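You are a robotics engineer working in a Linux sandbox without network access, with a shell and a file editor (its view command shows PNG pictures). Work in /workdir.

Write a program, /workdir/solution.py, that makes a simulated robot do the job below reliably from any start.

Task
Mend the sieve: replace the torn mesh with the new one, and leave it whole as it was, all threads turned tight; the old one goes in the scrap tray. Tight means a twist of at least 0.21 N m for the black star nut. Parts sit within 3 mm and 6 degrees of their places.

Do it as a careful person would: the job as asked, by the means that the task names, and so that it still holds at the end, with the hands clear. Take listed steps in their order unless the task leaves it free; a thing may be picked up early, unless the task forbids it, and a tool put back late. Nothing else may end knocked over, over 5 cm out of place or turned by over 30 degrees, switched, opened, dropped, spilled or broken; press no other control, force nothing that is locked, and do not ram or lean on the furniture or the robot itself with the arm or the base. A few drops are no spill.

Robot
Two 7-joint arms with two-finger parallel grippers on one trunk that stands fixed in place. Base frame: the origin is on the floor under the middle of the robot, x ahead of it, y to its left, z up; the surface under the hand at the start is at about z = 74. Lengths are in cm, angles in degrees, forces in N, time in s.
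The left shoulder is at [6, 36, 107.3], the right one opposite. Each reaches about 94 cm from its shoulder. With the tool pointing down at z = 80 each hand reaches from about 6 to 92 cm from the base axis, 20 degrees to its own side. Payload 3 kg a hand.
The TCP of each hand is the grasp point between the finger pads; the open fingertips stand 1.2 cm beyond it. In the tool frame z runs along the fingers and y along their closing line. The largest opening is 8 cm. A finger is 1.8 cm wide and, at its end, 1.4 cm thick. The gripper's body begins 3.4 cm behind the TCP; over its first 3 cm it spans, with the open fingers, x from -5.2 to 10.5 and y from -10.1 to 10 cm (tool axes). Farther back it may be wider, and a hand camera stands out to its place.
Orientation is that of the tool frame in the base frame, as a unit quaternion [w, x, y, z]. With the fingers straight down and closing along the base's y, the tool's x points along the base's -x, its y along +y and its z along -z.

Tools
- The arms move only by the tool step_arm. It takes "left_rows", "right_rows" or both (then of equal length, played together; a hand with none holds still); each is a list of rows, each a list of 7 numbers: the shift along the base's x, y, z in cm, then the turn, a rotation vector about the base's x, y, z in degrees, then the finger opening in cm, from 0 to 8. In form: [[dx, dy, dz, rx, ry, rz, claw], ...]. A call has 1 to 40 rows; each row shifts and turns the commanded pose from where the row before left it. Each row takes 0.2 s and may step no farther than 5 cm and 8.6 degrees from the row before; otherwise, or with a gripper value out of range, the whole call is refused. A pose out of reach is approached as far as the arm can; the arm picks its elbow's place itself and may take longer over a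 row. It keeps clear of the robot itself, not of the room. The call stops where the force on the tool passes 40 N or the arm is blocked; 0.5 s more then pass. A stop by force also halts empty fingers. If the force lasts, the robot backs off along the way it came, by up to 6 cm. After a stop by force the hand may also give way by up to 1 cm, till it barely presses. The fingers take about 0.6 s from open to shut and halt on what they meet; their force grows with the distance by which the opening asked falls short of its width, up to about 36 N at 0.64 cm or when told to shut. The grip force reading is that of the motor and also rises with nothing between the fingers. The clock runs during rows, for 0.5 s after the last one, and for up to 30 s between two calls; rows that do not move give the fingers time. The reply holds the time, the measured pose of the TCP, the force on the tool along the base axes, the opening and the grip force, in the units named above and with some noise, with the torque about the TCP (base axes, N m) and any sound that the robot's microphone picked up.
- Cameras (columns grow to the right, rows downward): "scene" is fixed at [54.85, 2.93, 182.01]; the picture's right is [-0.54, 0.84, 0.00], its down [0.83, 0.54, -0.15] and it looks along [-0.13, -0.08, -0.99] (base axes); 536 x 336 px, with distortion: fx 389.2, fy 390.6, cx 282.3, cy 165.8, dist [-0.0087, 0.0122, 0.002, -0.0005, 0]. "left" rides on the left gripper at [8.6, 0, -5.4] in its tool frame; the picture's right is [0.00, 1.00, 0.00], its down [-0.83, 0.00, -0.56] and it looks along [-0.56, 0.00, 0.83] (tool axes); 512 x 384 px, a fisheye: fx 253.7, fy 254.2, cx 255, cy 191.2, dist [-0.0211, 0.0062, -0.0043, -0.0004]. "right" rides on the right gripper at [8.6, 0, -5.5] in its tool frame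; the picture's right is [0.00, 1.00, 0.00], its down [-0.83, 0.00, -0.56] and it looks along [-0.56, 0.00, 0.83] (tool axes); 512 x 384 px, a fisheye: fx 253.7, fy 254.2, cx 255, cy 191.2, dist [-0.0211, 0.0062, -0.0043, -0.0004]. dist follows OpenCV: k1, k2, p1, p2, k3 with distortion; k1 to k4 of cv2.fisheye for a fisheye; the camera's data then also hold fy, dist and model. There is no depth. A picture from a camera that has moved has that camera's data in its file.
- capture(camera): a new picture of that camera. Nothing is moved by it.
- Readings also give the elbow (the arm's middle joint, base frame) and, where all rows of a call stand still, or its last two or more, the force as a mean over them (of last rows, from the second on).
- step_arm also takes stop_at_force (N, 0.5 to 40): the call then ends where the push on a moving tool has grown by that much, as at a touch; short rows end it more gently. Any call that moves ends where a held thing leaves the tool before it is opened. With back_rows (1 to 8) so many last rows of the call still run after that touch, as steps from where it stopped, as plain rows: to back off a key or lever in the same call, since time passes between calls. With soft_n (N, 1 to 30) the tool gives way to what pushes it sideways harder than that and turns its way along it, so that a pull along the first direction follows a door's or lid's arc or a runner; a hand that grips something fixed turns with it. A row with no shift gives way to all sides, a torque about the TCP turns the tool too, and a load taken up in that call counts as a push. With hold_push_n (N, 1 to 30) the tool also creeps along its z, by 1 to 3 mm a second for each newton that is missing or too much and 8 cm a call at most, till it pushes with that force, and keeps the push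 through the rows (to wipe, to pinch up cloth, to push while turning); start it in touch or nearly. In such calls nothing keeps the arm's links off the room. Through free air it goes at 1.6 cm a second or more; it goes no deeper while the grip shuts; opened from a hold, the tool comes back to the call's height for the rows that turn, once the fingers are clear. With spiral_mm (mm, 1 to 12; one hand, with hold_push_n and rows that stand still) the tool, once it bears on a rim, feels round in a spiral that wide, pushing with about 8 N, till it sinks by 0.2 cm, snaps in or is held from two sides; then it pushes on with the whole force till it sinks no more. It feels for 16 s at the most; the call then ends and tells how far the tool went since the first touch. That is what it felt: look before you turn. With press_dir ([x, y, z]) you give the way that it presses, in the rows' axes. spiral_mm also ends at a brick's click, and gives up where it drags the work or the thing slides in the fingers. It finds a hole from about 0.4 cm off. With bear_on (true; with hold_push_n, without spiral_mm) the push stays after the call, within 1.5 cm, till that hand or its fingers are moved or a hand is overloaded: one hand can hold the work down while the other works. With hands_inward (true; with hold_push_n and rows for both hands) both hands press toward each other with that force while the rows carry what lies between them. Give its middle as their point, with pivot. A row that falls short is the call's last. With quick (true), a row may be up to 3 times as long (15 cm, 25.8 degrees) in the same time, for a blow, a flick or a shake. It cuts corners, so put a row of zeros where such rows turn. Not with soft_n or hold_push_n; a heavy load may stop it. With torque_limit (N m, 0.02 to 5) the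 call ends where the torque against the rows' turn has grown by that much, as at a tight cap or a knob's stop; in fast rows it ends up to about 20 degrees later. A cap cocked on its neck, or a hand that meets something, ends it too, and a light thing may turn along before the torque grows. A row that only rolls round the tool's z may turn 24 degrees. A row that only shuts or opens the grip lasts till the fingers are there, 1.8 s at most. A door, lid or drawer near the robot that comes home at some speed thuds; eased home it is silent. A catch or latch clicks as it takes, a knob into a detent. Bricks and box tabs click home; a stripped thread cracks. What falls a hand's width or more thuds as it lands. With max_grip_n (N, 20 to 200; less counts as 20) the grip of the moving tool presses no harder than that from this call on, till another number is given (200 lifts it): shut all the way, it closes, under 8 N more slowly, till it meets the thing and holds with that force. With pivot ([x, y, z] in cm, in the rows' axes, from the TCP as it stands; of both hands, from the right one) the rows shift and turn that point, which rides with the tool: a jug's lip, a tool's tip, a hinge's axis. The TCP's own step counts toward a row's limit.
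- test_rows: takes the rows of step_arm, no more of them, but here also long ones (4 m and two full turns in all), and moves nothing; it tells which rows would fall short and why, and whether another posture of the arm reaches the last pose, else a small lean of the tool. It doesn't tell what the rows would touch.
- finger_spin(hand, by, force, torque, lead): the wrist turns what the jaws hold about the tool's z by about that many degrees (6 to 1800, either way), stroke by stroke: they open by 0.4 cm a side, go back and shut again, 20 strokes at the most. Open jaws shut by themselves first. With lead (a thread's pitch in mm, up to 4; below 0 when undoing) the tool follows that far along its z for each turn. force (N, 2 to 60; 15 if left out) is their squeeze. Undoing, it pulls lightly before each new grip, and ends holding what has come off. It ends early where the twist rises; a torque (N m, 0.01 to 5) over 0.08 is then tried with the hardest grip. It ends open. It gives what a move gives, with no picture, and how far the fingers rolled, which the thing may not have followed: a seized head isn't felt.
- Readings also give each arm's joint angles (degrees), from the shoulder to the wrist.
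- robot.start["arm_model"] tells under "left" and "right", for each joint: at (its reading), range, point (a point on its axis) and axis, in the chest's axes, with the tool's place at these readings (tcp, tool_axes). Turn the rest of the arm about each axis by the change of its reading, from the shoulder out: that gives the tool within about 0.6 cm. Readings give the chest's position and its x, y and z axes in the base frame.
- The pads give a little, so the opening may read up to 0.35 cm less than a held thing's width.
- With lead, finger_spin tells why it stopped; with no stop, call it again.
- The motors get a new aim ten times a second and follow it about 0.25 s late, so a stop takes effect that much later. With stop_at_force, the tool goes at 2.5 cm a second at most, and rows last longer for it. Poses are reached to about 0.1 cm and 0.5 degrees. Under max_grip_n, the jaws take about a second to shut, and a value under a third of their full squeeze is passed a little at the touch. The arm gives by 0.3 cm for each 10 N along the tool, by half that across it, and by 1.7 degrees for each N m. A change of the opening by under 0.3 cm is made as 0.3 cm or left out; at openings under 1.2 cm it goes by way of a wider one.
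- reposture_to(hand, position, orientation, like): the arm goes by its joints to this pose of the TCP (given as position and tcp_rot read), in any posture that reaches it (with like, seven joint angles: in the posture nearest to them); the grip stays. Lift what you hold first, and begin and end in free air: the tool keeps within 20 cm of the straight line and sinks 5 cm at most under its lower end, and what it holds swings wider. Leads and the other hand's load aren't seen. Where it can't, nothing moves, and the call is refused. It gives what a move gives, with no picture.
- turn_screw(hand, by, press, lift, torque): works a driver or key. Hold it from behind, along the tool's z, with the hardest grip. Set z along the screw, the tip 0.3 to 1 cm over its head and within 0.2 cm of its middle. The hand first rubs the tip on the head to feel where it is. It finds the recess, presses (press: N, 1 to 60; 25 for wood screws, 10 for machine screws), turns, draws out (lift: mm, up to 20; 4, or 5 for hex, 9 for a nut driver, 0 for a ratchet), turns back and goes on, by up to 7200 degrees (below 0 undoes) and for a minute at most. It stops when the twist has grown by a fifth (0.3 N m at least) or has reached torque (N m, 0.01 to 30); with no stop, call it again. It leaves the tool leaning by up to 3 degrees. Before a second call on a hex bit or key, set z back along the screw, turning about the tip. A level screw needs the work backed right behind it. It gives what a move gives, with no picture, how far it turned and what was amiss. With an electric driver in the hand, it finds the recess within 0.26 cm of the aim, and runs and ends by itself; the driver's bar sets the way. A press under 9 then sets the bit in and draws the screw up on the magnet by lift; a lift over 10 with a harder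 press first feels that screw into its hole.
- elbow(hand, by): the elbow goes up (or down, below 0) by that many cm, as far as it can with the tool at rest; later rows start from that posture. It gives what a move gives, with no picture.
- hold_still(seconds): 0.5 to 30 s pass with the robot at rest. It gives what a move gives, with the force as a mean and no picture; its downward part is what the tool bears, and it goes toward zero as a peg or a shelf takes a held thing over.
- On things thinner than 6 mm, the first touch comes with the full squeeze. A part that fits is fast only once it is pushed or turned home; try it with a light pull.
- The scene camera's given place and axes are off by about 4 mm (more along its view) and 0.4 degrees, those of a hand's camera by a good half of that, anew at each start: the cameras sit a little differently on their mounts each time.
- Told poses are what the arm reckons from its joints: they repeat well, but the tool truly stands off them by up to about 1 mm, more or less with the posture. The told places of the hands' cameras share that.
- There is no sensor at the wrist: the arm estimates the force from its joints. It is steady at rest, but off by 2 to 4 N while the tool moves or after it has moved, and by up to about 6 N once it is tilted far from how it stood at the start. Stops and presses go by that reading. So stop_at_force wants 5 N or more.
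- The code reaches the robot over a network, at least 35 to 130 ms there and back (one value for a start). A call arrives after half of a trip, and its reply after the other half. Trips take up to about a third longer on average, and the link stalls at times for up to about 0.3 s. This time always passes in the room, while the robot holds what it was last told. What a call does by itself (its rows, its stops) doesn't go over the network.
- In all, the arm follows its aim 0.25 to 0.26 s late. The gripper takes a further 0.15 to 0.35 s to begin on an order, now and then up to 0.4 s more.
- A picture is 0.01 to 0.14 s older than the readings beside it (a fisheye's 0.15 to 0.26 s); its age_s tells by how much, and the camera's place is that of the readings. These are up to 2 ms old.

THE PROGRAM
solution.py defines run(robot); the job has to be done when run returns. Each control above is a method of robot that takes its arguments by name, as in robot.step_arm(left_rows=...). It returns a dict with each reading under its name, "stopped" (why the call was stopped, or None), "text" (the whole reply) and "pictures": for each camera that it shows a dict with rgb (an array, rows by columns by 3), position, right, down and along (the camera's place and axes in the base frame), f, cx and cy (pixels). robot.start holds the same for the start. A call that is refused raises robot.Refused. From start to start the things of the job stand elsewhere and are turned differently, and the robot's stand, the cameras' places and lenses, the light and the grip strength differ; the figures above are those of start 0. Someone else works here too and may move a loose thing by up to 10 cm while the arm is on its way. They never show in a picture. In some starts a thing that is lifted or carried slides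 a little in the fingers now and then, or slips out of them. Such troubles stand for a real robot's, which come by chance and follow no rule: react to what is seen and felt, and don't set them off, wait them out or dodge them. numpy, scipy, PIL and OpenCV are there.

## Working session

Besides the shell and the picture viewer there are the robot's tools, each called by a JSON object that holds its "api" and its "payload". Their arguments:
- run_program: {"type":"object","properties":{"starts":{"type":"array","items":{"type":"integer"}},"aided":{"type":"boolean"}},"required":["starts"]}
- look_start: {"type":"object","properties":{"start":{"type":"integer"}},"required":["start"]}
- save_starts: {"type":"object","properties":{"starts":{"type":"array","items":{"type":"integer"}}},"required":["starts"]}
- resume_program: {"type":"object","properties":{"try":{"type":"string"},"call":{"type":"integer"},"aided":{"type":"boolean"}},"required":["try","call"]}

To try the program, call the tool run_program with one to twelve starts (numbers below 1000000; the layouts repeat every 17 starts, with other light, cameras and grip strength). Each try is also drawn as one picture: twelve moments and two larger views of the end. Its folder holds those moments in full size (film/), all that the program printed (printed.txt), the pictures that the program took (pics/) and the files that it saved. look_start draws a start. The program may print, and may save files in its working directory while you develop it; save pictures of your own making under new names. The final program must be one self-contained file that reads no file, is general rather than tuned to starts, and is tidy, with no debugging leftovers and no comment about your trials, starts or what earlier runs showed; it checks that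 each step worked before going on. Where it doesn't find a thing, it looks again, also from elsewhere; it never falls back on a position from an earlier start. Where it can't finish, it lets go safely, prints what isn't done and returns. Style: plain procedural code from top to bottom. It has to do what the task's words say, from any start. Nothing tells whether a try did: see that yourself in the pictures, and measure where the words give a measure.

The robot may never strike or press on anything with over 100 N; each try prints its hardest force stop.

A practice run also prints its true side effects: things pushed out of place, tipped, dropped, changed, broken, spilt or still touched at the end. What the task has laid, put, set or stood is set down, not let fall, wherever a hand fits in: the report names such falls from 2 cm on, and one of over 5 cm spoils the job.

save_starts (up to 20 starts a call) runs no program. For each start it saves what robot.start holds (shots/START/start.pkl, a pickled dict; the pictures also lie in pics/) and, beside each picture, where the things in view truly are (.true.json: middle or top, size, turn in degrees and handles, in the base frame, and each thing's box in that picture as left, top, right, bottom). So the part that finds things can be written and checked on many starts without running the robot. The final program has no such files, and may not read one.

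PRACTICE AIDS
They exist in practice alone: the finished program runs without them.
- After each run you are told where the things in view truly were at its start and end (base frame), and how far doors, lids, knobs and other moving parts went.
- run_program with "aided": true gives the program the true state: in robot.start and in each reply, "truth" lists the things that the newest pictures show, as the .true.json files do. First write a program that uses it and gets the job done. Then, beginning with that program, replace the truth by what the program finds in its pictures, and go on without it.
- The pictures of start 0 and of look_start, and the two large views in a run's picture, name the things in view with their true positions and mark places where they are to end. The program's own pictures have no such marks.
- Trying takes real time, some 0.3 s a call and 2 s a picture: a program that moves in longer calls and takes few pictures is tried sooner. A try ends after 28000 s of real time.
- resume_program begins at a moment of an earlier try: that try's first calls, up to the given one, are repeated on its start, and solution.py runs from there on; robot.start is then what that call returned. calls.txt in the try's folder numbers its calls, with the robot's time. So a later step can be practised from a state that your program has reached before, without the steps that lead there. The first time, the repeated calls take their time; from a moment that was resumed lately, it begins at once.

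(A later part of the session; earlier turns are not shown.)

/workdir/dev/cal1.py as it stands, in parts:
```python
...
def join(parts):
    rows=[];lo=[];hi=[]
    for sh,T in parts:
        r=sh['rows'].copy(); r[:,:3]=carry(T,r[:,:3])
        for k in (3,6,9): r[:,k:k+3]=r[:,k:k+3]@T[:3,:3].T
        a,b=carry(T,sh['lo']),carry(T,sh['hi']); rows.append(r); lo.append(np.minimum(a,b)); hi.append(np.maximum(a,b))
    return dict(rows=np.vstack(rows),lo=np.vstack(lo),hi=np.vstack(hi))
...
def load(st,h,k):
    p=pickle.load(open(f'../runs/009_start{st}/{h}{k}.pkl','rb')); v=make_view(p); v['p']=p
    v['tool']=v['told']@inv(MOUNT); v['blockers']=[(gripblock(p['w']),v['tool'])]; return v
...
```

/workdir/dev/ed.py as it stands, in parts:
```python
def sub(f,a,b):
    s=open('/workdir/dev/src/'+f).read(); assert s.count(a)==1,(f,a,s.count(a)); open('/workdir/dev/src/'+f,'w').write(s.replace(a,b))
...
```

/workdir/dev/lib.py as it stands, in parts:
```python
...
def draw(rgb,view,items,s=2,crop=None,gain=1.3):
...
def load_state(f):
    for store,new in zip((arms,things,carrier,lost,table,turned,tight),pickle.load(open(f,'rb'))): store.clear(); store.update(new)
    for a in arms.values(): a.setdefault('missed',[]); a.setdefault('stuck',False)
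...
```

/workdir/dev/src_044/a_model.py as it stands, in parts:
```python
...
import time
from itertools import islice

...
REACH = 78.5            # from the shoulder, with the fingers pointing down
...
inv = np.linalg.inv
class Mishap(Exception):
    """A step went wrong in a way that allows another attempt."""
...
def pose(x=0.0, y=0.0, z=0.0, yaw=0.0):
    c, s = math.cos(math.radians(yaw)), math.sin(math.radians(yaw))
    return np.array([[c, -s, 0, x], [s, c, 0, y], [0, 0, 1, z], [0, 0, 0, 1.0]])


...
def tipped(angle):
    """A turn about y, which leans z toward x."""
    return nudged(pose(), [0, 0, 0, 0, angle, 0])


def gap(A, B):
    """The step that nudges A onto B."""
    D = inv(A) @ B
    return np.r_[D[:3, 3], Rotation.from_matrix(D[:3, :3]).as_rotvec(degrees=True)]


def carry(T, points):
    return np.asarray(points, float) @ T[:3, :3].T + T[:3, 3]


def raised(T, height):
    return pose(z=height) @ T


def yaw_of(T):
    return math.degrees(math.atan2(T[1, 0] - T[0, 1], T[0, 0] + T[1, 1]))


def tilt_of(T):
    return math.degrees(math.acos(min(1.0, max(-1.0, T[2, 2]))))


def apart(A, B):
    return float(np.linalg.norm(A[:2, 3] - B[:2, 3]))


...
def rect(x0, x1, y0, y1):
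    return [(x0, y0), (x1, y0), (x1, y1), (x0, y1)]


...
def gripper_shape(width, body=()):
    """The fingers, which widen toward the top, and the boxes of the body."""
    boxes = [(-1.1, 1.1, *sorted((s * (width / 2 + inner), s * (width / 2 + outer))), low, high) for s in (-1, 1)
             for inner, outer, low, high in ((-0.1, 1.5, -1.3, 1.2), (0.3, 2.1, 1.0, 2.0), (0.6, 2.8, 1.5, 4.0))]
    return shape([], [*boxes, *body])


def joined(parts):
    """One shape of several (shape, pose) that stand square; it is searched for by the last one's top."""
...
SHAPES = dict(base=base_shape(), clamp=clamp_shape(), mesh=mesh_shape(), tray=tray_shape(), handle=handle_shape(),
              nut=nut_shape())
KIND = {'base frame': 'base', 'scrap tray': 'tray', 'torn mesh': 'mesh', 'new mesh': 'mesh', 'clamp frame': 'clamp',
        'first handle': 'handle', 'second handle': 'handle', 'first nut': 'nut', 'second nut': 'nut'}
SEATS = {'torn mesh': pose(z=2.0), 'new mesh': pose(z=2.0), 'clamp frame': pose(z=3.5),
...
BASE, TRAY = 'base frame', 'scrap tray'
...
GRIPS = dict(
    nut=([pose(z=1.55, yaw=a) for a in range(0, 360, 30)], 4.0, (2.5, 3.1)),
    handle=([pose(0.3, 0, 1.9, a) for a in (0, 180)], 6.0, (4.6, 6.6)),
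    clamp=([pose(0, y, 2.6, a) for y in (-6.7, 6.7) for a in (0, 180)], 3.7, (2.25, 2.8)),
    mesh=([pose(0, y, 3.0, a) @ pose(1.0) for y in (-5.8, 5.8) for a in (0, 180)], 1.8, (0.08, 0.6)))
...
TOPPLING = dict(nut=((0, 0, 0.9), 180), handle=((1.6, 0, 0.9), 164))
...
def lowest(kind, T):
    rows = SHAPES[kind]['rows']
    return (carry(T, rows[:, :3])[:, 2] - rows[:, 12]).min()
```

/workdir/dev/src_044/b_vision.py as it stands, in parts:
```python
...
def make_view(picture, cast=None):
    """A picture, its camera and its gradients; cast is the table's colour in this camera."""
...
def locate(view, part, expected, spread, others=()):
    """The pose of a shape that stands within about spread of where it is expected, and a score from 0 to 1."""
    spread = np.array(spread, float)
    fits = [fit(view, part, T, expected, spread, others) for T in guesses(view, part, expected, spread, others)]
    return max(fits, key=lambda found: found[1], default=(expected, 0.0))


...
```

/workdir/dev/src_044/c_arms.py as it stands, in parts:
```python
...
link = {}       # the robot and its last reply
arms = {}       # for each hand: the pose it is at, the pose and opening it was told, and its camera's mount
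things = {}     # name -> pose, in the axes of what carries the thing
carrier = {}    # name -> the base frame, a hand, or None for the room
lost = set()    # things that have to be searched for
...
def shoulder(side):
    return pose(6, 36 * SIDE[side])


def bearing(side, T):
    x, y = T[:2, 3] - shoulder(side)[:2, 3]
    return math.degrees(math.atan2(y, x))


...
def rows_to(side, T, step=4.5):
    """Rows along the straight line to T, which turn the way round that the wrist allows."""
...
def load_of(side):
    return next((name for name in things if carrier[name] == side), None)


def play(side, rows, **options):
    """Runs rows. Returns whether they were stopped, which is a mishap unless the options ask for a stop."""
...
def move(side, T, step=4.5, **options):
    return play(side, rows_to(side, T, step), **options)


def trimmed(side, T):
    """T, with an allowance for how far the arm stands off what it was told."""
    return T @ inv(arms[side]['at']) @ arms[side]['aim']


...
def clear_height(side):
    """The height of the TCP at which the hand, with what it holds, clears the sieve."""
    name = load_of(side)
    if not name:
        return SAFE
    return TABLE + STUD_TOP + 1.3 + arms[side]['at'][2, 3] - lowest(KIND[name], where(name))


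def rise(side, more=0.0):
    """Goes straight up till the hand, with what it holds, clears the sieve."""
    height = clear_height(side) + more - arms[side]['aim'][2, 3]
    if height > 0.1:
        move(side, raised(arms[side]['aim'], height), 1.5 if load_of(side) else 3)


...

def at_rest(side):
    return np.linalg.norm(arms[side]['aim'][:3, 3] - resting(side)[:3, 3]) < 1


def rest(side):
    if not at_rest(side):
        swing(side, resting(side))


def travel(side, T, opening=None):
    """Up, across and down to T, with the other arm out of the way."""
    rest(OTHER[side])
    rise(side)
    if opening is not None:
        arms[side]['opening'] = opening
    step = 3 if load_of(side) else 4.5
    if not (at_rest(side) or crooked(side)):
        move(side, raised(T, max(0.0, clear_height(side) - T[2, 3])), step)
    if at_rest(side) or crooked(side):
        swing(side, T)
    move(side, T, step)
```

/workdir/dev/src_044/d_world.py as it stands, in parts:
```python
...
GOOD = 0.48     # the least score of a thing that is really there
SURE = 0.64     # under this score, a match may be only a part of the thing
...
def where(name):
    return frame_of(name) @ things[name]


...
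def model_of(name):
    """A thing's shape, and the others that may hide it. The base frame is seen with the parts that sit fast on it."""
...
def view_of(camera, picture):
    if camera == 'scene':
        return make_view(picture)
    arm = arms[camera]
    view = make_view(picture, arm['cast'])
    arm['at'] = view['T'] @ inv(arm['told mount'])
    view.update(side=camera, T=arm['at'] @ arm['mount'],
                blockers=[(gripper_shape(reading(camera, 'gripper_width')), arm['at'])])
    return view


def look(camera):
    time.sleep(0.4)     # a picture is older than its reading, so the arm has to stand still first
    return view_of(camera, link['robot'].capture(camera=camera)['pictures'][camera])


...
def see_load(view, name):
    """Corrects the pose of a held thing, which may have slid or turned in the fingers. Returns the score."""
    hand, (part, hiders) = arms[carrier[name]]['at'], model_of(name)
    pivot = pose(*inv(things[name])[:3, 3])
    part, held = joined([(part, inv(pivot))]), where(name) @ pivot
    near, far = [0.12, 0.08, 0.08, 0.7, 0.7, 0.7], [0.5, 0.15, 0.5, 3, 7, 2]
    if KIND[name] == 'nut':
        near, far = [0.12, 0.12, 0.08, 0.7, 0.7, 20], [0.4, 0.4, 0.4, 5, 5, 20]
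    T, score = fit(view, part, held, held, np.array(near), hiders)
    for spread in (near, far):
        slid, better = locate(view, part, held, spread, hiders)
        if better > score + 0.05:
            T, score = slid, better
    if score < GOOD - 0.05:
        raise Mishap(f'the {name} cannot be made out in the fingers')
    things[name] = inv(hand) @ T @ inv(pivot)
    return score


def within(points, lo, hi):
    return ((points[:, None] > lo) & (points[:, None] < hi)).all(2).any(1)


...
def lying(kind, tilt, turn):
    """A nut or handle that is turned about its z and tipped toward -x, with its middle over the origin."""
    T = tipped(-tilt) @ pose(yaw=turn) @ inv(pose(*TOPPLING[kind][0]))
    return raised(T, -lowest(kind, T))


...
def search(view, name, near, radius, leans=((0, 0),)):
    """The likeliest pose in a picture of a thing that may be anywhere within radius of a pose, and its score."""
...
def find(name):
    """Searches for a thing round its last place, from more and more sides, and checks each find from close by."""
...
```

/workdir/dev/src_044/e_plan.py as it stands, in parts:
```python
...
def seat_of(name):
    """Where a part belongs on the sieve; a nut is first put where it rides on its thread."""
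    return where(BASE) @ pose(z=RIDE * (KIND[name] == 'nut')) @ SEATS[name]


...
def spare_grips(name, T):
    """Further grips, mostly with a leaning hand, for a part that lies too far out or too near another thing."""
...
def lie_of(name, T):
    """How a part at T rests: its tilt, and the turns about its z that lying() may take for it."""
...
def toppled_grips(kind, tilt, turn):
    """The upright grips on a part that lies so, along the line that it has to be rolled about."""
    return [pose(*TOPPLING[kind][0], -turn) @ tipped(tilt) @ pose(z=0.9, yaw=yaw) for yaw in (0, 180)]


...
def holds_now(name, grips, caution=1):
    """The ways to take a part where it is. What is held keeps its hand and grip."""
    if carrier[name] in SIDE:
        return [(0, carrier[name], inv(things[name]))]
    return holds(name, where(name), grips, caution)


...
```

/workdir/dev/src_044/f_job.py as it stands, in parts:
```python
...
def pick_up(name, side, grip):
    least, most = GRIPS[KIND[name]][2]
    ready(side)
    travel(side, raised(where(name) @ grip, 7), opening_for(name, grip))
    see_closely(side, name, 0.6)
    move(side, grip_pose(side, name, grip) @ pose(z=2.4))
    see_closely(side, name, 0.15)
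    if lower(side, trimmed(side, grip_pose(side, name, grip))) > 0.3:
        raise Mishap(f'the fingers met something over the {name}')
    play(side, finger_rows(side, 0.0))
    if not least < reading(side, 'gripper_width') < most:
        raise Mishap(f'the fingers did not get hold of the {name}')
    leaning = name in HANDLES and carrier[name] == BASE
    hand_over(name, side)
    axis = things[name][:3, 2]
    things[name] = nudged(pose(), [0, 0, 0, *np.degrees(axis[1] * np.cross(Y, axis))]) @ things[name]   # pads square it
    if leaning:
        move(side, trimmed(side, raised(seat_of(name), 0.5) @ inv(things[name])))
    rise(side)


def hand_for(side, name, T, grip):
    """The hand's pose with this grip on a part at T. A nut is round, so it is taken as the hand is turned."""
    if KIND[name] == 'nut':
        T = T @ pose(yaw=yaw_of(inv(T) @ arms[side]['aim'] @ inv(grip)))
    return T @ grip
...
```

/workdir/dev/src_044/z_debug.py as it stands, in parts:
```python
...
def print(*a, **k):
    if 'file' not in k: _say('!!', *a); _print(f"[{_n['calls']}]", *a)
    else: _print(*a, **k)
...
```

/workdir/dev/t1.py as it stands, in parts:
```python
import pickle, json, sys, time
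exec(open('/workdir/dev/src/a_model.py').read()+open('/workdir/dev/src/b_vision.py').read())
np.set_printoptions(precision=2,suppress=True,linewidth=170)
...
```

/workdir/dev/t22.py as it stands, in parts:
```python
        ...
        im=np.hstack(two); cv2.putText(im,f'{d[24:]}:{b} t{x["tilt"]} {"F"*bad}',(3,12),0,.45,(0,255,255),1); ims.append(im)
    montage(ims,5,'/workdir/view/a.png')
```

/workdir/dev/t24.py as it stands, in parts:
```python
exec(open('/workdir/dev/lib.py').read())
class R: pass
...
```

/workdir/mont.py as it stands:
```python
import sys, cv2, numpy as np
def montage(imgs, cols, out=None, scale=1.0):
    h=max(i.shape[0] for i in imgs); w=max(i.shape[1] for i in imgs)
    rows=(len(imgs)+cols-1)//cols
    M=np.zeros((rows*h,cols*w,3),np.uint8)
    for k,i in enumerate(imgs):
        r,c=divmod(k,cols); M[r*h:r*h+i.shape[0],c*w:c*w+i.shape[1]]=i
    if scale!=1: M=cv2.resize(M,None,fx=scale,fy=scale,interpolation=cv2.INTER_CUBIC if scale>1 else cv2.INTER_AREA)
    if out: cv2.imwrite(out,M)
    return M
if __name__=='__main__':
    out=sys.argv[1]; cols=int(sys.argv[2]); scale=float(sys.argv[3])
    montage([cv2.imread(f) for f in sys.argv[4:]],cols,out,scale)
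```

```bash
cd /workdir; cat dev/src/b_vision.py
```

```text
# ---------------------------------------------------------------- pictures

def make_view(picture, cast=None):
    """A picture, its camera and its gradients; cast is the table's colour in this camera."""
    T = np.eye(4)
    T[:3, :3] = Rotation.from_matrix(np.c_[picture['right'], picture['down'], picture['along']]).as_matrix()
    T[:3, 3] = picture['position']
    rgb = np.asarray(picture['rgb'], np.float32)
    pixels = rgb[::4, ::4].reshape(-1, 3) + 1
    pixels = pixels[pixels.min(1) >= np.percentile(pixels.min(1), 45)]
    vivid = 1 - pixels.min(1) / pixels.max(1)
    grey = np.median(pixels[vivid <= np.percentile(vivid, 60)], 0)
    if cast is not None:
        grey = cast * grey.mean() / cast.mean()
    r, g, b = cv2.split(rgb)
    mix = cv2.GaussianBlur(cv2.merge([(r + g + b) / 3, 0.8 * (r - g), 0.8 * (g - b)]), (0, 0), 0.6)
    r, g, b = cv2.split(cv2.GaussianBlur(rgb, (0, 0), 1.0) / grey.astype(np.float32))
    light = (r + g + b) / 3
    return dict(T=T, f=np.array([picture['f'], picture['fy']]), c=np.array([picture['cx'], picture['cy']]),
                k=np.array(picture['dist']), fisheye=picture['model'] == 'fisheye', grey=grey, mix=mix,
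                tint=cv2.merge([light, (r - g) / (light + 0.05), (g - b) / (light + 0.05)]),
                gx=cv2.Sobel(mix, -1, 1, 0, scale=1 / 8), gy=cv2.Sobel(mix, -1, 0, 1, scale=1 / 8),
                light=cv2.GaussianBlur(mix[..., 0], (0, 0), 2.0), blockers=[], side=None)


def project(view, points):
    c = (points - view['T'][:3, 3]) @ view['T'][:3, :3]
    k = view['k']
    if view['fisheye']:
        r = np.hypot(c[..., 0], c[..., 1]) + 1e-9
        angle = np.minimum(np.arctan2(r, c[..., 2]), 1.5)
        s = angle * angle
        xy = c[..., :2] * (angle * (1 + s * (k[0] + s * (k[1] + s * (k[2] + s * k[3])))) / r)[..., None]
    else:
        x, y = c[..., 0] / c[..., 2], c[..., 1] / c[..., 2]
        s = x * x + y * y
        g = 1 + s * (k[0] + s * (k[1] + s * k[4]))
        xy = np.stack([x * g + 2 * k[2] * x * y + k[3] * (s + 2 * x * x),
                       y * g + 2 * k[3] * x * y + k[2] * (s + 2 * y * y)], -1)
    return xy * view['f'] + view['c']


def in_picture(view, uv, margin=4):
    """Inside the picture and, for a hand's camera, inside the lens's circle and clear of the gripper's body."""
    h, w = view['light'].shape
    ok = (uv[..., 0] > margin) & (uv[..., 0] < w - 1 - margin) & (uv[..., 1] > margin) & (uv[..., 1] < h - 1 - margin)
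    if view['fisheye']:
        du, dv = uv[..., 0] - view['c'][0], uv[..., 1] - view['c'][1]
        ok &= (np.hypot(du, dv) < 262 - margin) & (dv < 165 - 0.00088 * du * du)
    return ok


def hidden(view, points, others):
    """Which points lie behind the fingers or behind one of the others, given as (shape, pose)."""
    out = np.zeros(len(points), bool)
    for part, T in [*others, *view['blockers']]:
        eye = carry(inv(T), view['T'][:3, 3])
        ray = carry(inv(T), points) - eye
        ray = np.where(abs(ray) < 1e-9, 1e-9, ray)[:, None]
        a, b = (part['lo'] - eye) / ray, (part['hi'] - eye) / ray
        near, far = np.minimum(a, b).max(2), np.maximum(a, b).min(2)
        out |= ((near < far) & (near < 1) & (near > 0)).any(1)
    return out


def sample(image, uv):
    at = uv.astype(np.float32).reshape(len(uv), -1, 2)
    out = cv2.remap(image, at, None, cv2.INTER_LINEAR, borderMode=cv2.BORDER_REPLICATE)
    return out.reshape(uv.shape[:-1] + image.shape[2:])


def likeness(view, uv, colour):
    """From 0 to 1: how well the picture matches a colour at these pixels."""
    return np.exp(-0.5 * (((sample(view['tint'], uv) - colour[0]) / colour[1]) ** 2).sum(-1))


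def outline(view, part, T, others):
    """The edge points that the camera sees of a shape at T, and their directions, in the shape's axes."""
    rows = part['rows']
    points, along, n1, n2, radius = rows[:, :3], rows[:, 3:6], rows[:, 6:9], rows[:, 9:12], rows[:, 12:]
    ray = carry(inv(T), view['T'][:3, 3]) - points
    ray /= np.linalg.norm(ray, axis=1)[:, None]
    a, b = (ray * n1).sum(1), (ray * n2).sum(1)
    keep = np.where(radius[:, 0] > 0, a * b < 0, np.maximum(a, b) > 0.02) & (abs((ray * along).sum(1)) < 0.96)
    out = np.cross(along, ray)
    out *= (np.sign((out * (n1 + n2)).sum(1)) / (np.linalg.norm(out, axis=1) + 1e-9))[:, None]
    points = points + radius * out
    keep = np.flatnonzero(keep & in_picture(view, project(view, carry(T, points))))
    keep = keep[~hidden(view, carry(T, (points + 0.3 * radius * out)[keep]), [(part, T), *others])]
    return points[keep], along[keep]


def profiles(view, T, points, along, reach):
    """For each edge point: its pixel, the edge's normal, and the strengths and offsets of edges along that normal."""
    uv = project(view, carry(T, points))
    ahead = project(view, carry(T, points + 0.02 * along)) - uv
    ahead /= np.linalg.norm(ahead, axis=1)[:, None] + 1e-9
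    normal = np.c_[-ahead[:, 1], ahead[:, 0]]
    steps = np.arange(-reach - 1, reach + 1.01, 0.5)
    at = uv[:, None, None] + steps[:, None, None] * normal[:, None, None]
    at = at + np.array([-1.5, 0, 1.5])[:, None] * ahead[:, None, None]
    gx, gy = sample(view['gx'], at).mean(2), sample(view['gy'], at).mean(2)
    across = np.linalg.norm(gx * normal[:, None, :1] + gy * normal[:, None, 1:], axis=2)
    askew = np.linalg.norm(gx * ahead[:, None, :1] + gy * ahead[:, None, 1:], axis=2)
    grain = 1.0 + 0.012 * sample(view['light'], at[:, :, 1])
    before, middle, after = across[:, :-4], across[:, 2:-2], across[:, 4:]
    strength = np.clip((across - askew) / grain - 0.7, 0, None)[:, 2:-2]
    strength = strength / (strength + 1.0) * ((middle >= across[:, 1:-3]) & (middle > across[:, 3:-1]))
    peak = 0.5 * (before - after) / np.minimum(before - 2 * middle + after, -1e-6)
    return uv, normal, strength, steps[2:-2] + np.clip(peak, -0.5, 0.5)


def slopes(view, T, points, uv, normal):
    """How many pixels each edge point moves along its normal for a unit of each of the six nudges."""
    moved = [project(view, carry(nudged(T, 0.01 * unit), points)) for unit in np.eye(6)]
    return ((np.array(moved) - uv) * normal).sum(2).T / 0.01


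def guesses(view, part, T, spread, others):
    """The three poses near T that lay most of the outline on edges, by a random search that narrows down."""
    points, along = outline(view, part, T, others)
    if len(points) < 10:
        return []
    every = max(1, len(points) // 130)
    points, along = points[::every], along[::every]
    J = (slopes(view, T, points, *profiles(view, T, points, along, 0)[:2]) * spread).T
    reach = int(np.clip(2.5 * np.percentile(np.linalg.norm(J, axis=0), 90), 4, 45))
    strength = profiles(view, T, points, along, reach)[2].astype(np.float32)
    values, axes = np.linalg.eigh(J @ J.T / len(points))
    random = np.random.default_rng(0)
    tries = np.r_[np.zeros((1, 6)), 1.2 * random.normal(size=(3000, 6))]
    for blur in (2.5, 1.8, 1.3, 0.9):
        soft = strength.copy()
        for k in range(1, int(5 * blur)):
            fall = math.exp(-0.125 * (k / blur) ** 2)
            soft[:, k:] = np.maximum(soft[:, k:], fall * strength[:, :-k])
            soft[:, :-k] = np.maximum(soft[:, :-k], fall * strength[:, k:])
        soft = np.pad(soft, ((0, 0), (1, 1)))
        column = np.clip(np.rint(2 * (tries @ J + reach) + 1), 0, soft.shape[1] - 1).astype(int)
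        score = soft[np.arange(len(points)), column].mean(1) - 0.002 * (tries ** 2).sum(1)
        best = []
        for step in tries[np.argsort(-score)[:400]]:
            if len(best) < 12 and (not best or (((step - np.array(best)) @ J) ** 2).mean(1).min() > 0.64 * blur ** 2):
                best.append(step)
        jitter = random.normal(size=(len(best), 120, 6)) * np.minimum(0.6, 0.45 * blur / np.sqrt(abs(values) + 1e-9))
        jitter[:, 0] = 0
        tries = (np.array(best)[:, None] + jitter @ axes.T).reshape(-1, 6)
    return [nudged(T, step * spread) for step in best[:3]]


def fit(view, part, T, expected, spread, others):
    """Draws the outline at T onto the nearest edges. Returns the pose and the share of the outline that fits."""
    for reach in (3, 2, 2):
        points, along = outline(view, part, T, others)
        if len(points) < 20:
            return T, 0.0
        uv, normal, strength, offset = profiles(view, T, points, along, reach)
        nearest = np.arange(len(uv)), (strength * np.exp(-0.5 * (offset / (0.8 * reach)) ** 2)).argmax(1)
        strength, offset = strength[nearest], offset[nearest]
        J, strayed, step = slopes(view, T, points, uv, normal), gap(expected, T), np.zeros(6)
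        for _ in range(4):
            miss = J @ step - offset
            weight = strength / (1 + (2 * miss / reach) ** 2) ** 2 / 4
            step -= np.linalg.solve(J.T @ (J * weight[:, None]) + np.diag(spread ** -2.0),
                                    J.T @ (weight * miss) + (strayed + step) / spread ** 2)
        T = nudged(T, step)
    return T, float(np.mean(np.minimum(1, 1.5 * strength) * np.exp(-0.5 * ((J @ step - offset) / 0.8) ** 2)))


def locate(view, part, expected, spread, others=()):
    """The pose of a shape that stands within about spread of where it is expected, and a score from 0 to 1."""
    spread = np.array(spread, float)
    fits = [fit(view, part, T, expected, spread, others) for T in guesses(view, part, expected, spread, others)]
    return max(fits, key=lambda found: found[1], default=(expected, 0.0))


def colour_share(view, part, T, others):
    """From 0 to 1: whether the top of a shape at T has its colour."""
    face = carry(T, part['face'])
    uv = project(view, face)
    uv = uv[in_picture(view, uv) & ~hidden(view, face, others)]
    if len(uv) < 3:
        return 0.5
    share = likeness(view, uv, part['colour']).mean() / 0.3
    if part['colour'] == BLACK:     # unlike a shadow or the gauze, a black thing stands out from all round it
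        around = uv.mean(0) + ring(0, 2.1 * view['f'][0] / np.linalg.norm(face.mean(0) - view['T'][:3, 3]), 24)
        inner, outer = np.median(sample(view['tint'], uv), 0), sample(view['tint'], around)
        contrast = outer[:, 0] / (inner[0] + 0.01) + np.linalg.norm(outer[:, 1:] - inner[1:], axis=1)
        share = min(share, np.median(contrast) - 0.8)
    return float(np.clip(share, 0, 1))


def candidates(view, part, ground, radius):
    """Rough poses, with scores, for a shape that stands on the plane of the pose ground, within radius of it."""
    rows = part['rows']
    rows = rows[(abs(rows[:, 2] - part['top']) < 0.1) & (rows[:, 8] > 0.9)]
    size = np.hypot(*part['face'][:, :2].T).max() + 3
    cell, turn = (0.2, 15) if size < 8 else (0.35, 5)
    steps, half = np.arange(-radius - size, radius + size, cell), int(size / cell) + 2
    plane = np.stack([*np.meshgrid(steps, steps), np.full((len(steps),) * 2, part['top'])], -1)
    uv = project(view, carry(ground, plane))
    seen = in_picture(view, uv)
    pixels = cell * view['f'][0] / np.linalg.norm(carry(ground, part['top'] * Z) - view['T'][:3, 3])
    flat = sample(cv2.GaussianBlur(view['mix'], (0, 0), max(0.3, 0.35 * pixels)), uv)
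    gx, gy = cv2.Sobel(flat, -1, 1, 0, scale=1 / 8), cv2.Sobel(flat, -1, 0, 1, scale=1 / 8)
    weight = seen / ((gx * gx + gy * gy).sum(2) + (1.5 + 0.02 * flat[..., 0]) ** 2)
    maps = (gx * gx - gy * gy).sum(2) * weight, 2 * (gx * gy).sum(2) * weight, seen * likeness(view, uv, part['colour'])
    maps = [cv2.GaussianBlur(m.astype(np.float32), (0, 0), 0.8) for m in maps]
    yaws, scores = range(0, part['period'], turn), []
    for yaw in yaws:
        R = pose(yaw=yaw)[:2, :2]
        nx, ny = R @ rows[:, 9:11].T
        scores.append(0)
        for image, points, value in zip(maps, (rows, rows, part['face']), (nx * nx - ny * ny, 2 * nx * ny, 0.4)):
            kernel = np.zeros((2 * half + 1,) * 2, np.float32)
            column, row = np.rint(points[:, :2] @ R.T / cell).astype(int).T + half
            np.add.at(kernel, (row, column), value / len(points))
            scores[-1] = scores[-1] + cv2.filter2D(image, -1, kernel, borderType=cv2.BORDER_CONSTANT)
    best, which = np.max(scores, 0), np.argmax(scores, 0)
    peaks = np.argwhere((best >= cv2.dilate(best, np.ones((9, 9)))) & (best > 0.25))
    return [(best[i, j], ground @ pose(*plane[i, j, :2], 0, yaws[which[i, j]])) for i, j in peaks]
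```

```bash
cd /workdir; cat > dev/t28.py <<'E'
exec(open('/workdir/dev/lib.py').read())
load_state('/workdir/runs/039_start1021/state%04d.pkl'%[int(l[1:l.index('|')]) for l in open('/workdir/runs/039_start1021/log.txt') if 'STEP take_off second handle' in l][0])
f='/workdir/runs/045_start1038/pics/230_left.png'
p=json.load(open(f[:-4]+'.json')); p['rgb']=cv2.imread(f)[:,:,::-1].copy()
v=make_view(p); arm=arms['left']; print(arm['told mount'][:3,3])
arm['at']=v['T']@inv(arm['told mount']); print(arm['at'][:3,3],yaw_of(arm['at']))
v.update(side='left',blockers=[(gripper_shape(4.86),arm['at'])])
things[BASE]=pose(58.3,12.3,74,69)
name='second handle'; carrier[name]='left'; things[name]=inv(GRIPS['handle'][0][0])
print(where(name)[:3,3],yaw_of(where(name)))
T0=things[name].copy()
try: print(see_load(v,name))
except Mishap as e: print(e)
print(gap(T0,things[name]), lowest('handle',where(name)))
items=[(SHAPES['handle'],where(name))]
things[name]=T0
hand,(part,hiders)=arm['at'],model_of(name); pivot=pose(*inv(T0)[:3,3]); part,held=joined([(part,inv(pivot))]),where(name)@pivot
best=(0,None)
for a in (-45,-30,-15,0,15,30,45):
  for dz in (0.4,1.0):
    t=time.time(); T,s=locate(v,part,hand@pose(z=-dz)@tipped(a)@inv(hand)@held,[0.5,0.15,0.5,3,7,2],hiders)
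    print(a,dz,round(s,2),gap(held,T),lowest('handle',T@inv(pivot)),round(time.time()-t,2))
    if s>best[0]: best=(s,T@inv(pivot))
cv2.imwrite('/workdir/view/a.png',np.hstack([draw(p['rgb'],v,items,3,(130,150,390,340)),draw(p['rgb'],v,[(SHAPES['handle'],best[1])],3,(130,150,390,340))]))
E
python dev/t28.py
```

```text
[-8.55 -0.03  5.48]
[54.63  2.57 86.35] -111.55202406265602
[54.75  2.85 84.45] -111.55202406265602
the second handle cannot be made out in the fingers
[0. 0. 0. 0. 0. 0.] 84.42490321763191
-45 0.4 0.45 [  0.6   -0.08   0.24  -1.17 -49.37   0.91] 83.85665136948764 0.11
-45 1.0 0.44 [ -0.03  -0.14  -1.11  -1.84 -41.98   0.64] 82.48623742790397 0.1
-30 0.4 0.46 [ -0.79  -0.05  -0.26  -0.62 -41.75   1.02] 83.3796321644253 0.1
-30 1.0 0.39 [ -0.29  -0.03  -0.75  -0.63 -32.12   0.72] 82.96051180826703 0.12
-15 0.4 0.39 [ -0.56   0.06  -0.44  -0.38 -27.47   0.86] 83.33908594406641 0.11
-15 1.0 0.37 [ -0.35  -0.01  -0.67  -0.17 -27.27   0.81] 83.12260176208567 0.12
0 0.4 0.33 [-0.99  0.01 -0.7  -1.18 -0.06 -0.07] 83.70353007447481 0.11
0 1.0 0.3 [-0.82 -0.01 -0.88 -1.11 -1.28  0.19] 83.49914019308096 0.12
15 0.4 0.91 [ 1.01 -0.01 -1.59 -1.74 31.64 -0.35] 80.8769279810457 0.12
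15 1.0 0.92 [ 1.02 -0.01 -1.6  -1.76 31.6  -0.4 ] 80.8644008303887 0.11
30 0.4 0.91 [ 1.   -0.01 -1.58 -1.73 31.69 -0.35] 80.8815361075211 0.1
30 1.0 0.91 [ 1.01 -0.01 -1.6  -1.74 31.64 -0.37] 80.86965678099142 0.1
45 0.4 0.53 [-0.91  0.01 -0.36 -1.27 52.03  0.2 ] 81.41321347777158 0.09
45 1.0 0.66 [ 0.49  0.15 -1.71 -1.22 48.14 -0.11] 80.1566124419165 0.08
```

View /workdir/view/a.png

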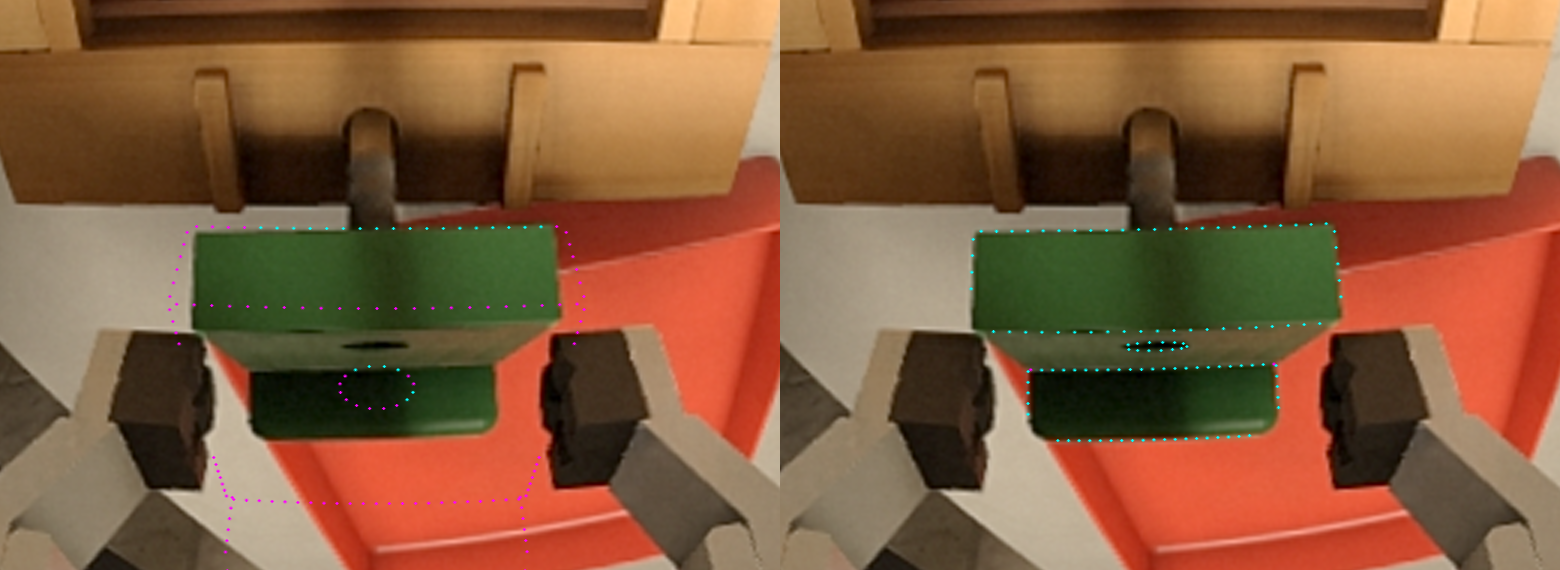

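```bash
cd /workdir; cat > dev/t29.py <<'E'
exec(open('/workdir/dev/lib.py').read())
d='/workdir/runs/039_start1021'
load_state(d+'/state%04d.pkl'%[int(l[1:l.index('|')]) for l in open(d+'/log.txt') if 'STEP take_off second handle' in l][0])
link.update(mishaps=0); rng=np.random.default_rng(1)
for name,lies in (('second handle',((0,0),(164,0),(90,90))),('second nut',((0,0),(180,0),(90,0)))):
  keep=things[name],carrier[name]; kind=KIND[name]
  for lie in lies:
    res=''
    while len(res)<25:
        T=where(BASE)@pose(rng.uniform(-7,7),rng.uniform(-4.5,4.5),2.3,rng.uniform(0,360))@lying(kind,*lie)
        P=carry(inv(where(BASE))@T,SHAPES[kind]['rows'][:,:3])
        if abs(P[:,0]).max()>7.7 or abs(P[:,1]).max()>5.5: continue
        things[name],carrier[name]=T,None
        tilt,turns=lie_of(name,T); grips=[g for turn in turns for g in toppled_grips(kind,tilt,turn)] or GRIPS[kind][0]; spare=spare_grips(name,T)
        res+='o' if holds_now(name,grips) else 's' if holds_now(name,spare) else 'c' if holds_now(name,grips+spare,-1) else '.'
    print(name,lie,res,flush=True)
  things[name],carrier[name]=keep
E
python dev/t29.py
```

```text
second handle (0, 0) ...c.cccs.ccc.ccsc.cc.ccc
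second handle (164, 0) ssss.ssss.cscsosscs.cc.oc
second handle (90, 90) ssss.ssssosssssssssssssss
second nut (0, 0) cccccssocsccccssss.sc.ccs
second nut (180, 0) ccc.c.ccc.ccc.csc..ccccc.
second nut (90, 0) ccscsc.oscs..ccccccco.c.o
```

```bash
cd /workdir; python - <<'E'
exec(open('dev/ed.py').read())
sub('d_world.py','''        if better > score + 0.05:
            T, score = slid, better
    if score < GOOD - 0.05:
''','''        if better > score + 0.05:
            T, score = slid, better
    for angle in (-45, -30, -15, 0, 15, 30, 45) if score < SURE else ():
        swung, better = locate(view, part, hand @ pose(z=-0.9) @ tipped(angle) @ inv(hand) @ held, far, hiders)
        if better > max(score + 0.2, SURE):
            T, score = swung, better
    if score < GOOD - 0.05:
''')
sub('f_job.py','''        move(side, trimmed(side, raised(seat_of(name), 0.5) @ inv(things[name])))
    rise(side)
''','''        move(side, trimmed(side, raised(seat_of(name), 0.5) @ inv(things[name])))
    rise(side)
    gripped = things[name]
    see_load(look(side), name)
    rise(side)
    if tilt_of(inv(gripped) @ things[name]) > 12:
        raise Mishap(f'the {name} has swung in the fingers')
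''')
sub('d_world.py','''            rest(side)
            view = look('scene')
''','''            rest(side)
            view = look('scene')
            T, score = search(view, BASE, where(BASE), 16)
            if BASE not in lost and score > GOOD and apart(T, where(BASE)) > 2:
                lost.add(BASE)
                find(BASE)
''')
sub('c_arms.py','''def travel(side, T, opening=None):
''','''def way_round(side, T):
    """The places by which a nut or handle gets to T without passing over the open sieve."""
    if KIND.get(load_of(side)) not in TOPPLING:
        return ()
    places = [where(BASE) @ pose(x, y) for x, y in rect(-13, 13, -12.5, 12.5)]
    places = [P for P in places if 30 < apart(shoulder(side), P) < REACH - 2]

    def cost(way):
        stops = [arms[side]['aim'], *way, T]
        points = np.vstack([np.linspace(A[:3, 3], B[:3, 3], 40) for A, B in zip(stops, stops[1:])])
        over = within(carry(inv(where(BASE)), points)[:, :2], (-9, -7), (9, 7)).any()
        return sum(map(apart, stops, stops[1:])) + 100 * over

    return min((way for count in range(3) for way in permutations(places, count)), key=cost)


def travel(side, T, opening=None):
''')
sub('c_arms.py','''        move(side, raised(T, max(0.0, clear_height(side) - T[2, 3])), step)
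''','''        rows, A = [], arms[side]['aim']
        for P in way_round(side, T):
            rows += rows_to(side, pose(*P[:2, 3], 0, bearing(side, P) - bearing(side, A)) @ pose(*-A[:2, 3]) @ A, step)
        play(side, rows + rows_to(side, raised(T, max(0.0, clear_height(side) - T[2, 3])), step))
''')
sub('a_model.py','from itertools import islice','from itertools import islice, permutations')
E
./mk.sh; awk 'length>120' dev/src/[a-y]_*.py; python dev/t28.py | head -6; grep -n "travel(" dev/src/[a-y]*.py
```

```text
1764 solution.py
[-8.55 -0.03  5.48]
[54.63  2.57 86.35] -111.55202406265602
[54.75  2.85 84.45] -111.55202406265602
0.9170967722838546
[ 0.07 -0.05 -1.16 -1.75 31.6  -0.4 ] 80.86587832513084
-45 0.4 0.45 [  0.6   -0.08   0.24  -1.17 -49.37   0.91] 83.85665136948764 0.16
dev/src/c_arms.py:202:def travel(side, T, opening=None):
dev/src/d_world.py:234:        travel(side, viewpoint(side, where(name), angle - math.copysign(turn, angle), SAFE + (0 if small else 4)))
dev/src/d_world.py:254:            travel(side, viewpoint(side, pose(*place[:2]) @ last, *place[2:]))
dev/src/d_world.py:285:        travel(side, viewpoint(side, where(BASE), angle * SIDE[side], 96), 8.0)
dev/src/f_job.py:61:    travel(side, raised(where(name) @ grip, 7), opening_for(name, grip))
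dev/src/f_job.py:134:    travel(side, raised(goal, 5) @ grip)
dev/src/f_job.py:161:        travel(side, raised(where(TRAY) @ goal, 9) @ inv(things[name]))
dev/src/f_job.py:189:    travel(side, pose(*where(BASE)[:2, 3], SAFE + 1, yaw_of(home)) @ pose(-3, math.copysign(2, things[name][1, 3])))
dev/src/f_job.py:210:            travel(side, hand_pose(ENTRY[kind] + 1.8))
dev/src/f_job.py:267:        travel(side, raised(on_nut(), 7), GRIPS['nut'][1])
dev/src/f_job.py:428:        travel(side, viewpoint(side, where(name), open_angles(side, name, -1)[0] * 0.5, SAFE + 2), 8.0)
```

```bash
cd /workdir; python - <<'E'
exec(open('dev/ed.py').read())
sub('d_world.py','''            T, score = search(view, BASE, where(BASE), 16)
            if BASE not in lost and score > GOOD and apart(T, where(BASE)) > 2:
                lost.add(BASE)
''','''            T, score = search(view, BASE, where(BASE), 16)
            if KIND[name] in TOPPLING and score > GOOD and apart(T, where(BASE)) > 2:       # the sieve has moved, too
                lost.add(BASE)
''')
E
./mk.sh; awk 'length>120' dev/src/[a-y]_*.py; python - <<'E'
L=[l.split() for l in open('/workdir/runs/044_start1047/calls.txt')]
t0=0; out=[]
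for l in L:
    t=float(l[1]); out.append(f"{l[0]}{l[3][0]}{t-t0:.1f}"); t0=t
for i in range(0,726,25): print(L[i][1],' '.join(out[i:i+25]))
E
```

```text
1764 solution.py
13.2 1r13.2 2s0.8 3s1.7 4s0.8 5c0.5 6s3.6 7s0.8 8c0.5 9s3.6 10s0.8 11c0.4 12s2.9 13s0.8 14c0.4 15s1.4 16c0.4 17s1.8 18s1.2 19s2.5 20s3.8 21c0.5 22s1.7 23s1.1 24s2.6 25s4.0
52.2 26c0.4 27s1.8 28s1.3 29s2.6 30s4.0 31c0.4 32s1.7 33s1.4 34s2.6 35s3.9 36c0.5 37s1.7 38s1.2 39s2.6 40s3.9 41c0.5 42s1.7 43s1.2 44s2.5 45s3.8 46s0.8 47s0.9 48r2.2 49s0.8 50s0.8
97.5 51c0.5 52s1.3 53c0.4 54s1.7 55s1.2 56s2.6 57s3.9 58c0.5 59s1.7 60s1.1 61s2.6 62s4.4 63c0.4 64s1.7 65s1.2 66s2.7 67s3.9 68c0.5 69s1.8 70s1.1 71s2.6 72s4.3 73c0.4 74s1.8 75s1.1
145.0 76s2.6 77s3.8 78s0.8 79s0.9 80r2.2 81s0.8 82s0.8 83c0.4 84s1.3 85c0.5 86s1.7 87s1.0 88s2.5 89s3.4 90c0.5 91s1.7 92s1.1 93s1.4 94c0.5 95s1.2 96s2.7 97s1.0 98c0.4 99s1.2 100s1.1
179.5 101s1.6 102s1.2 103c0.4 104s1.1 105s2.4 106s0.8 107c0.4 108s1.4 109c0.5 110s1.6 111s1.0 112s2.5 113s4.1 114c0.5 115s1.6 116s1.2 117s2.6 118s3.7 119c0.5 120s1.6 121s1.2 122s2.5 123s4.0 124c0.5 125s1.6
219.5 126s1.1 127s3.3 128s4.6 129c0.4 130s1.6 131s1.2 132s3.3 133s4.5 134c0.5 135s1.6 136s1.2 137s3.3 138s4.5 139c0.5 140s1.6 141s1.1 142s2.6 143s3.8 144c0.4 145s1.6 146s1.0 147s3.3 148s4.3 149c0.5 150s1.6
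272.8 151s1.0 152s2.6 153s3.7 154c0.5 155s1.6 156s1.2 157s2.5 158s4.0 159c0.4 160s1.6 161s1.2 162s2.7 163s3.6 164c0.5 165s1.6 166s1.1 167s2.6 168s3.8 169c0.4 170s1.7 171s1.1 172s2.6 173s3.8 174c0.4 175s1.8
321.0 176s1.2 177s2.3 178s2.6 179c0.5 180s1.5 181s1.2 182s1.3 183c0.5 184s1.1 185s2.7 186s1.0 187c0.4 188s1.3 189s1.2 190s1.5 191s1.2 192c0.5 193s1.1 194s2.5 195s0.9 196r2.1 197s0.8 198s0.7 199c0.5 200s1.2
352.1 201c0.5 202s1.8 203s1.5 204s1.0 205s1.2 206s2.9 207s1.0 208c0.5 209s1.1 210s1.1 211s1.2 212s1.3 213c0.5 214s1.2 215s3.7 216s0.8 217c0.4 218s1.2 219c0.5 220s1.8 221s1.8 222s1.0 223s1.1 224s2.2 225s1.7
385.1 226c0.5 227s1.2 228s1.1 229s1.5 230s1.2 231c0.5 232s1.1 233s2.2 234s0.8 235c0.4 236s1.3 237c0.5 238s1.9 239s1.1 240s1.6 241s2.2 242s1.0 243c0.4 244s1.2 245s1.2 246s1.2 247s1.1 248c0.5 249s1.1 250s1.6
413.8 251s0.8 252c0.5 253s1.2 254c0.5 255s2.0 256s1.1 257s1.8 258s2.4 259s0.7 260c0.5 261s1.3 262c0.4 263s1.3 264s1.5 265s1.2 266s1.1 267c0.5 268s1.1 269s3.0 270s0.8 271c0.4 272s1.0 273c0.5 274s1.6 275s1.2
443.4 276s2.0 277s2.9 278s0.8 279c0.4 280s1.7 281s1.0 282c0.4 283s1.1 284c0.5 285s1.0 286s1.3 287c0.5 288s1.3 289s1.6 290s1.9 291c0.4 292s1.1 293s2.5 294s1.0 295c0.4 296s1.3 297c0.4 298s1.8 299s1.2 300s1.9
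474.3 301s2.5 302s0.8 303c0.5 304s1.7 305s0.8 306c0.4 307s1.1 308c0.5 309s1.0 310s1.3 311c0.5 312s3.5 313s1.2 314s1.2 315c0.4 316s1.0 317s2.7 318s1.0 319c0.5 320s1.2 321c0.5 322s1.7 323s1.6 324s1.9 325s3.0
505.1 326s0.8 327c0.4 328s1.2 329c0.5 330s1.1 331s1.2 332c0.5 333s2.2 334s1.4 335s1.2 336c0.5 337s3.4 338s1.7 339c0.5 340s1.2 341c0.5 342s1.7 343s1.5 344s2.0 345s2.2 346s0.7 347c0.5 348s1.2 349c0.5 350s1.1
535.2 351s1.2 352c0.5 353s2.3 354s1.2 355s1.1 356c0.5 357s2.5 358s1.0 359c0.4 360s1.3 361c0.4 362s1.7 363s1.2 364s1.9 365s2.2 366s0.8 367c0.4 368s1.3 369c0.4 370s1.2 371s1.2 372c0.4 373s1.4 374s1.5 375s1.2
563.6 376c0.4 377s3.5 378c0.4 379s1.6 380s1.2 381s3.0 382s5.0 383c0.4 384s1.7 385s1.1 386s3.0 387s5.0 388c0.5 389s1.5 390s1.2 391s3.0 392s4.9 393c0.5 394s1.6 395s1.3 396s3.0 397s4.6 398c0.4 399s1.6 400s1.0
617.6 401s3.0 402s4.4 403c0.4 404s1.6 405s1.2 406s2.9 407s1.1 408s1.0 409s4.2 410c0.5 411s1.6 412s1.2 413s2.9 414s4.8 415s1.0 416s1.0 417r2.1 418s0.9 419s0.8 420c0.5 421s1.2 422c0.5 423s1.6 424s1.2 425s2.6
661.5 426s2.7 427c0.5 428s1.6 429s1.2 430s2.4 431c0.4 432s1.7 433s1.2 434s2.1 435c0.5 436s1.6 437s1.0 438s3.0 439c0.4 440s1.7 441s1.2 442s2.2 443c0.4 444s1.7 445s1.2 446s3.3 447c0.5 448s1.6 449s1.2 450s0.8
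695.3 451c0.4 452s1.0 453c0.5 454s0.9 455c0.5 456s0.9 457c0.5 458s0.9 459c0.5 460s1.0 461c0.4 462s1.0 463c0.5 464s1.0 465c0.5 466s1.0 467c0.4 468s1.0 469c0.5 470s1.0 471c0.5 472s1.0 473c0.4 474s1.0 475c0.5
713.7 476s1.0 477c0.5 478s1.0 479c0.5 480s1.0 481c0.5 482s1.0 483c0.4 484s1.1 485c0.4 486s1.0 487c0.5 488s1.0 489c0.5 490s0.9 491c0.5 492s1.0 493c0.5 494s0.9 495c0.5 496s1.0 497c0.5 498s0.9 499c0.5 500s1.0
731.7 501c0.4 502s1.0 503c0.5 504s1.0 505c0.4 506s1.0 507c0.5 508s1.0 509c0.5 510s0.9 511c0.5 512s1.0 513c0.5 514s0.9 515c0.5 516s0.9 517c0.4 518s0.9 519c0.5 520s1.4 521s1.2 522s0.9 523s4.0 524c0.5 525s1.6
755.3 526s1.1 527s2.4 528c0.5 529s1.6 530s1.2 531s0.7 532c0.5 533s0.9 534c0.4 535s1.0 536s1.4 537s1.7 538s2.9 539s0.9 540c0.5 541s1.1 542c0.4 543s2.4 544s1.2 545s1.9 546s2.0 547s0.8 548c0.5 549s1.0 550c0.4
784.6 551s1.0 552s1.1 553s1.0 554c0.4 555s1.4 556s1.5 557s1.2 558c0.5 559s3.6 560c0.5 561s1.6 562s1.1 563s3.0 564s4.4 565c0.5 566s1.6 567s1.1 568s3.0 569s5.1 570c0.5 571s1.5 572s1.2 573s2.9 574s4.6 575c0.5
830.0 576s1.6 577s1.2 578s3.0 579s4.8 580c0.4 581s1.7 582s1.6 583s3.0 584s5.0 585c0.4 586s1.8 587s1.2 588s2.9 589s5.2 590c0.5 591s1.7 592s1.2 593s2.9 594s4.9 595c0.5 596s1.6 597s1.2 598s1.8 599s3.0 600c0.4
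883.5 601s1.6 602s1.1 603s2.2 604c0.5 605s1.6 606s1.2 607s3.3 608s1.0 609s1.0 610r2.5 611s0.8 612s0.9 613c0.5 614s1.2 615c0.5 616s1.6 617s1.2 618s2.1 619c0.5 620s1.6 621s1.2 622s2.4 623c0.4 624s1.6 625s1.1
916.3 626s0.8 627c0.5 628s0.9 629c0.4 630s0.9 631c0.5 632s0.8 633c0.5 634s0.9 635c0.4 636s1.0 637c0.4 638s1.0 639c0.4 640s0.9 641c0.5 642s0.9 643c0.5 644s0.9 645c0.5 646s0.9 647c0.4 648s1.0 649c0.4 650s0.9
933.2 651c0.5 652s0.9 653c0.4 654s1.0 655c0.4 656s0.9 657c0.5 658s1.4 659c0.5 660s0.9 661c0.5 662s1.5 663c0.4 664s1.6 665c0.5 666s1.0 667c0.5 668s1.0 669c0.4 670s0.9 671c0.5 672s1.5 673c0.5 674s0.9 675c0.5
953.2 676s0.9 677s5.3 678c0.5 679s1.5 680s1.2 681s3.3 682c0.5 683s1.5 684s1.4 685s2.2 686c0.5 687s1.5 688s1.2 689s2.3 690c0.5 691s1.5 692s1.2 693s0.7 694c0.5 695s0.9 696c0.4 697s0.9 698c0.5 699s0.9 700c0.4
985.4 701s0.9 702c0.5 703s0.9 704c0.4 705s0.9 706c0.5 707s0.9 708c0.5 709s0.9 710c0.4 711s0.9 712c0.5 713s0.9 714c0.5 715s1.5 716s1.1 717s1.0 718s4.6 719s0.7 720c0.5 721s3.3 722s0.7 723c0.5 724s1.5 725r2.4
1012.7 726s0.8
```

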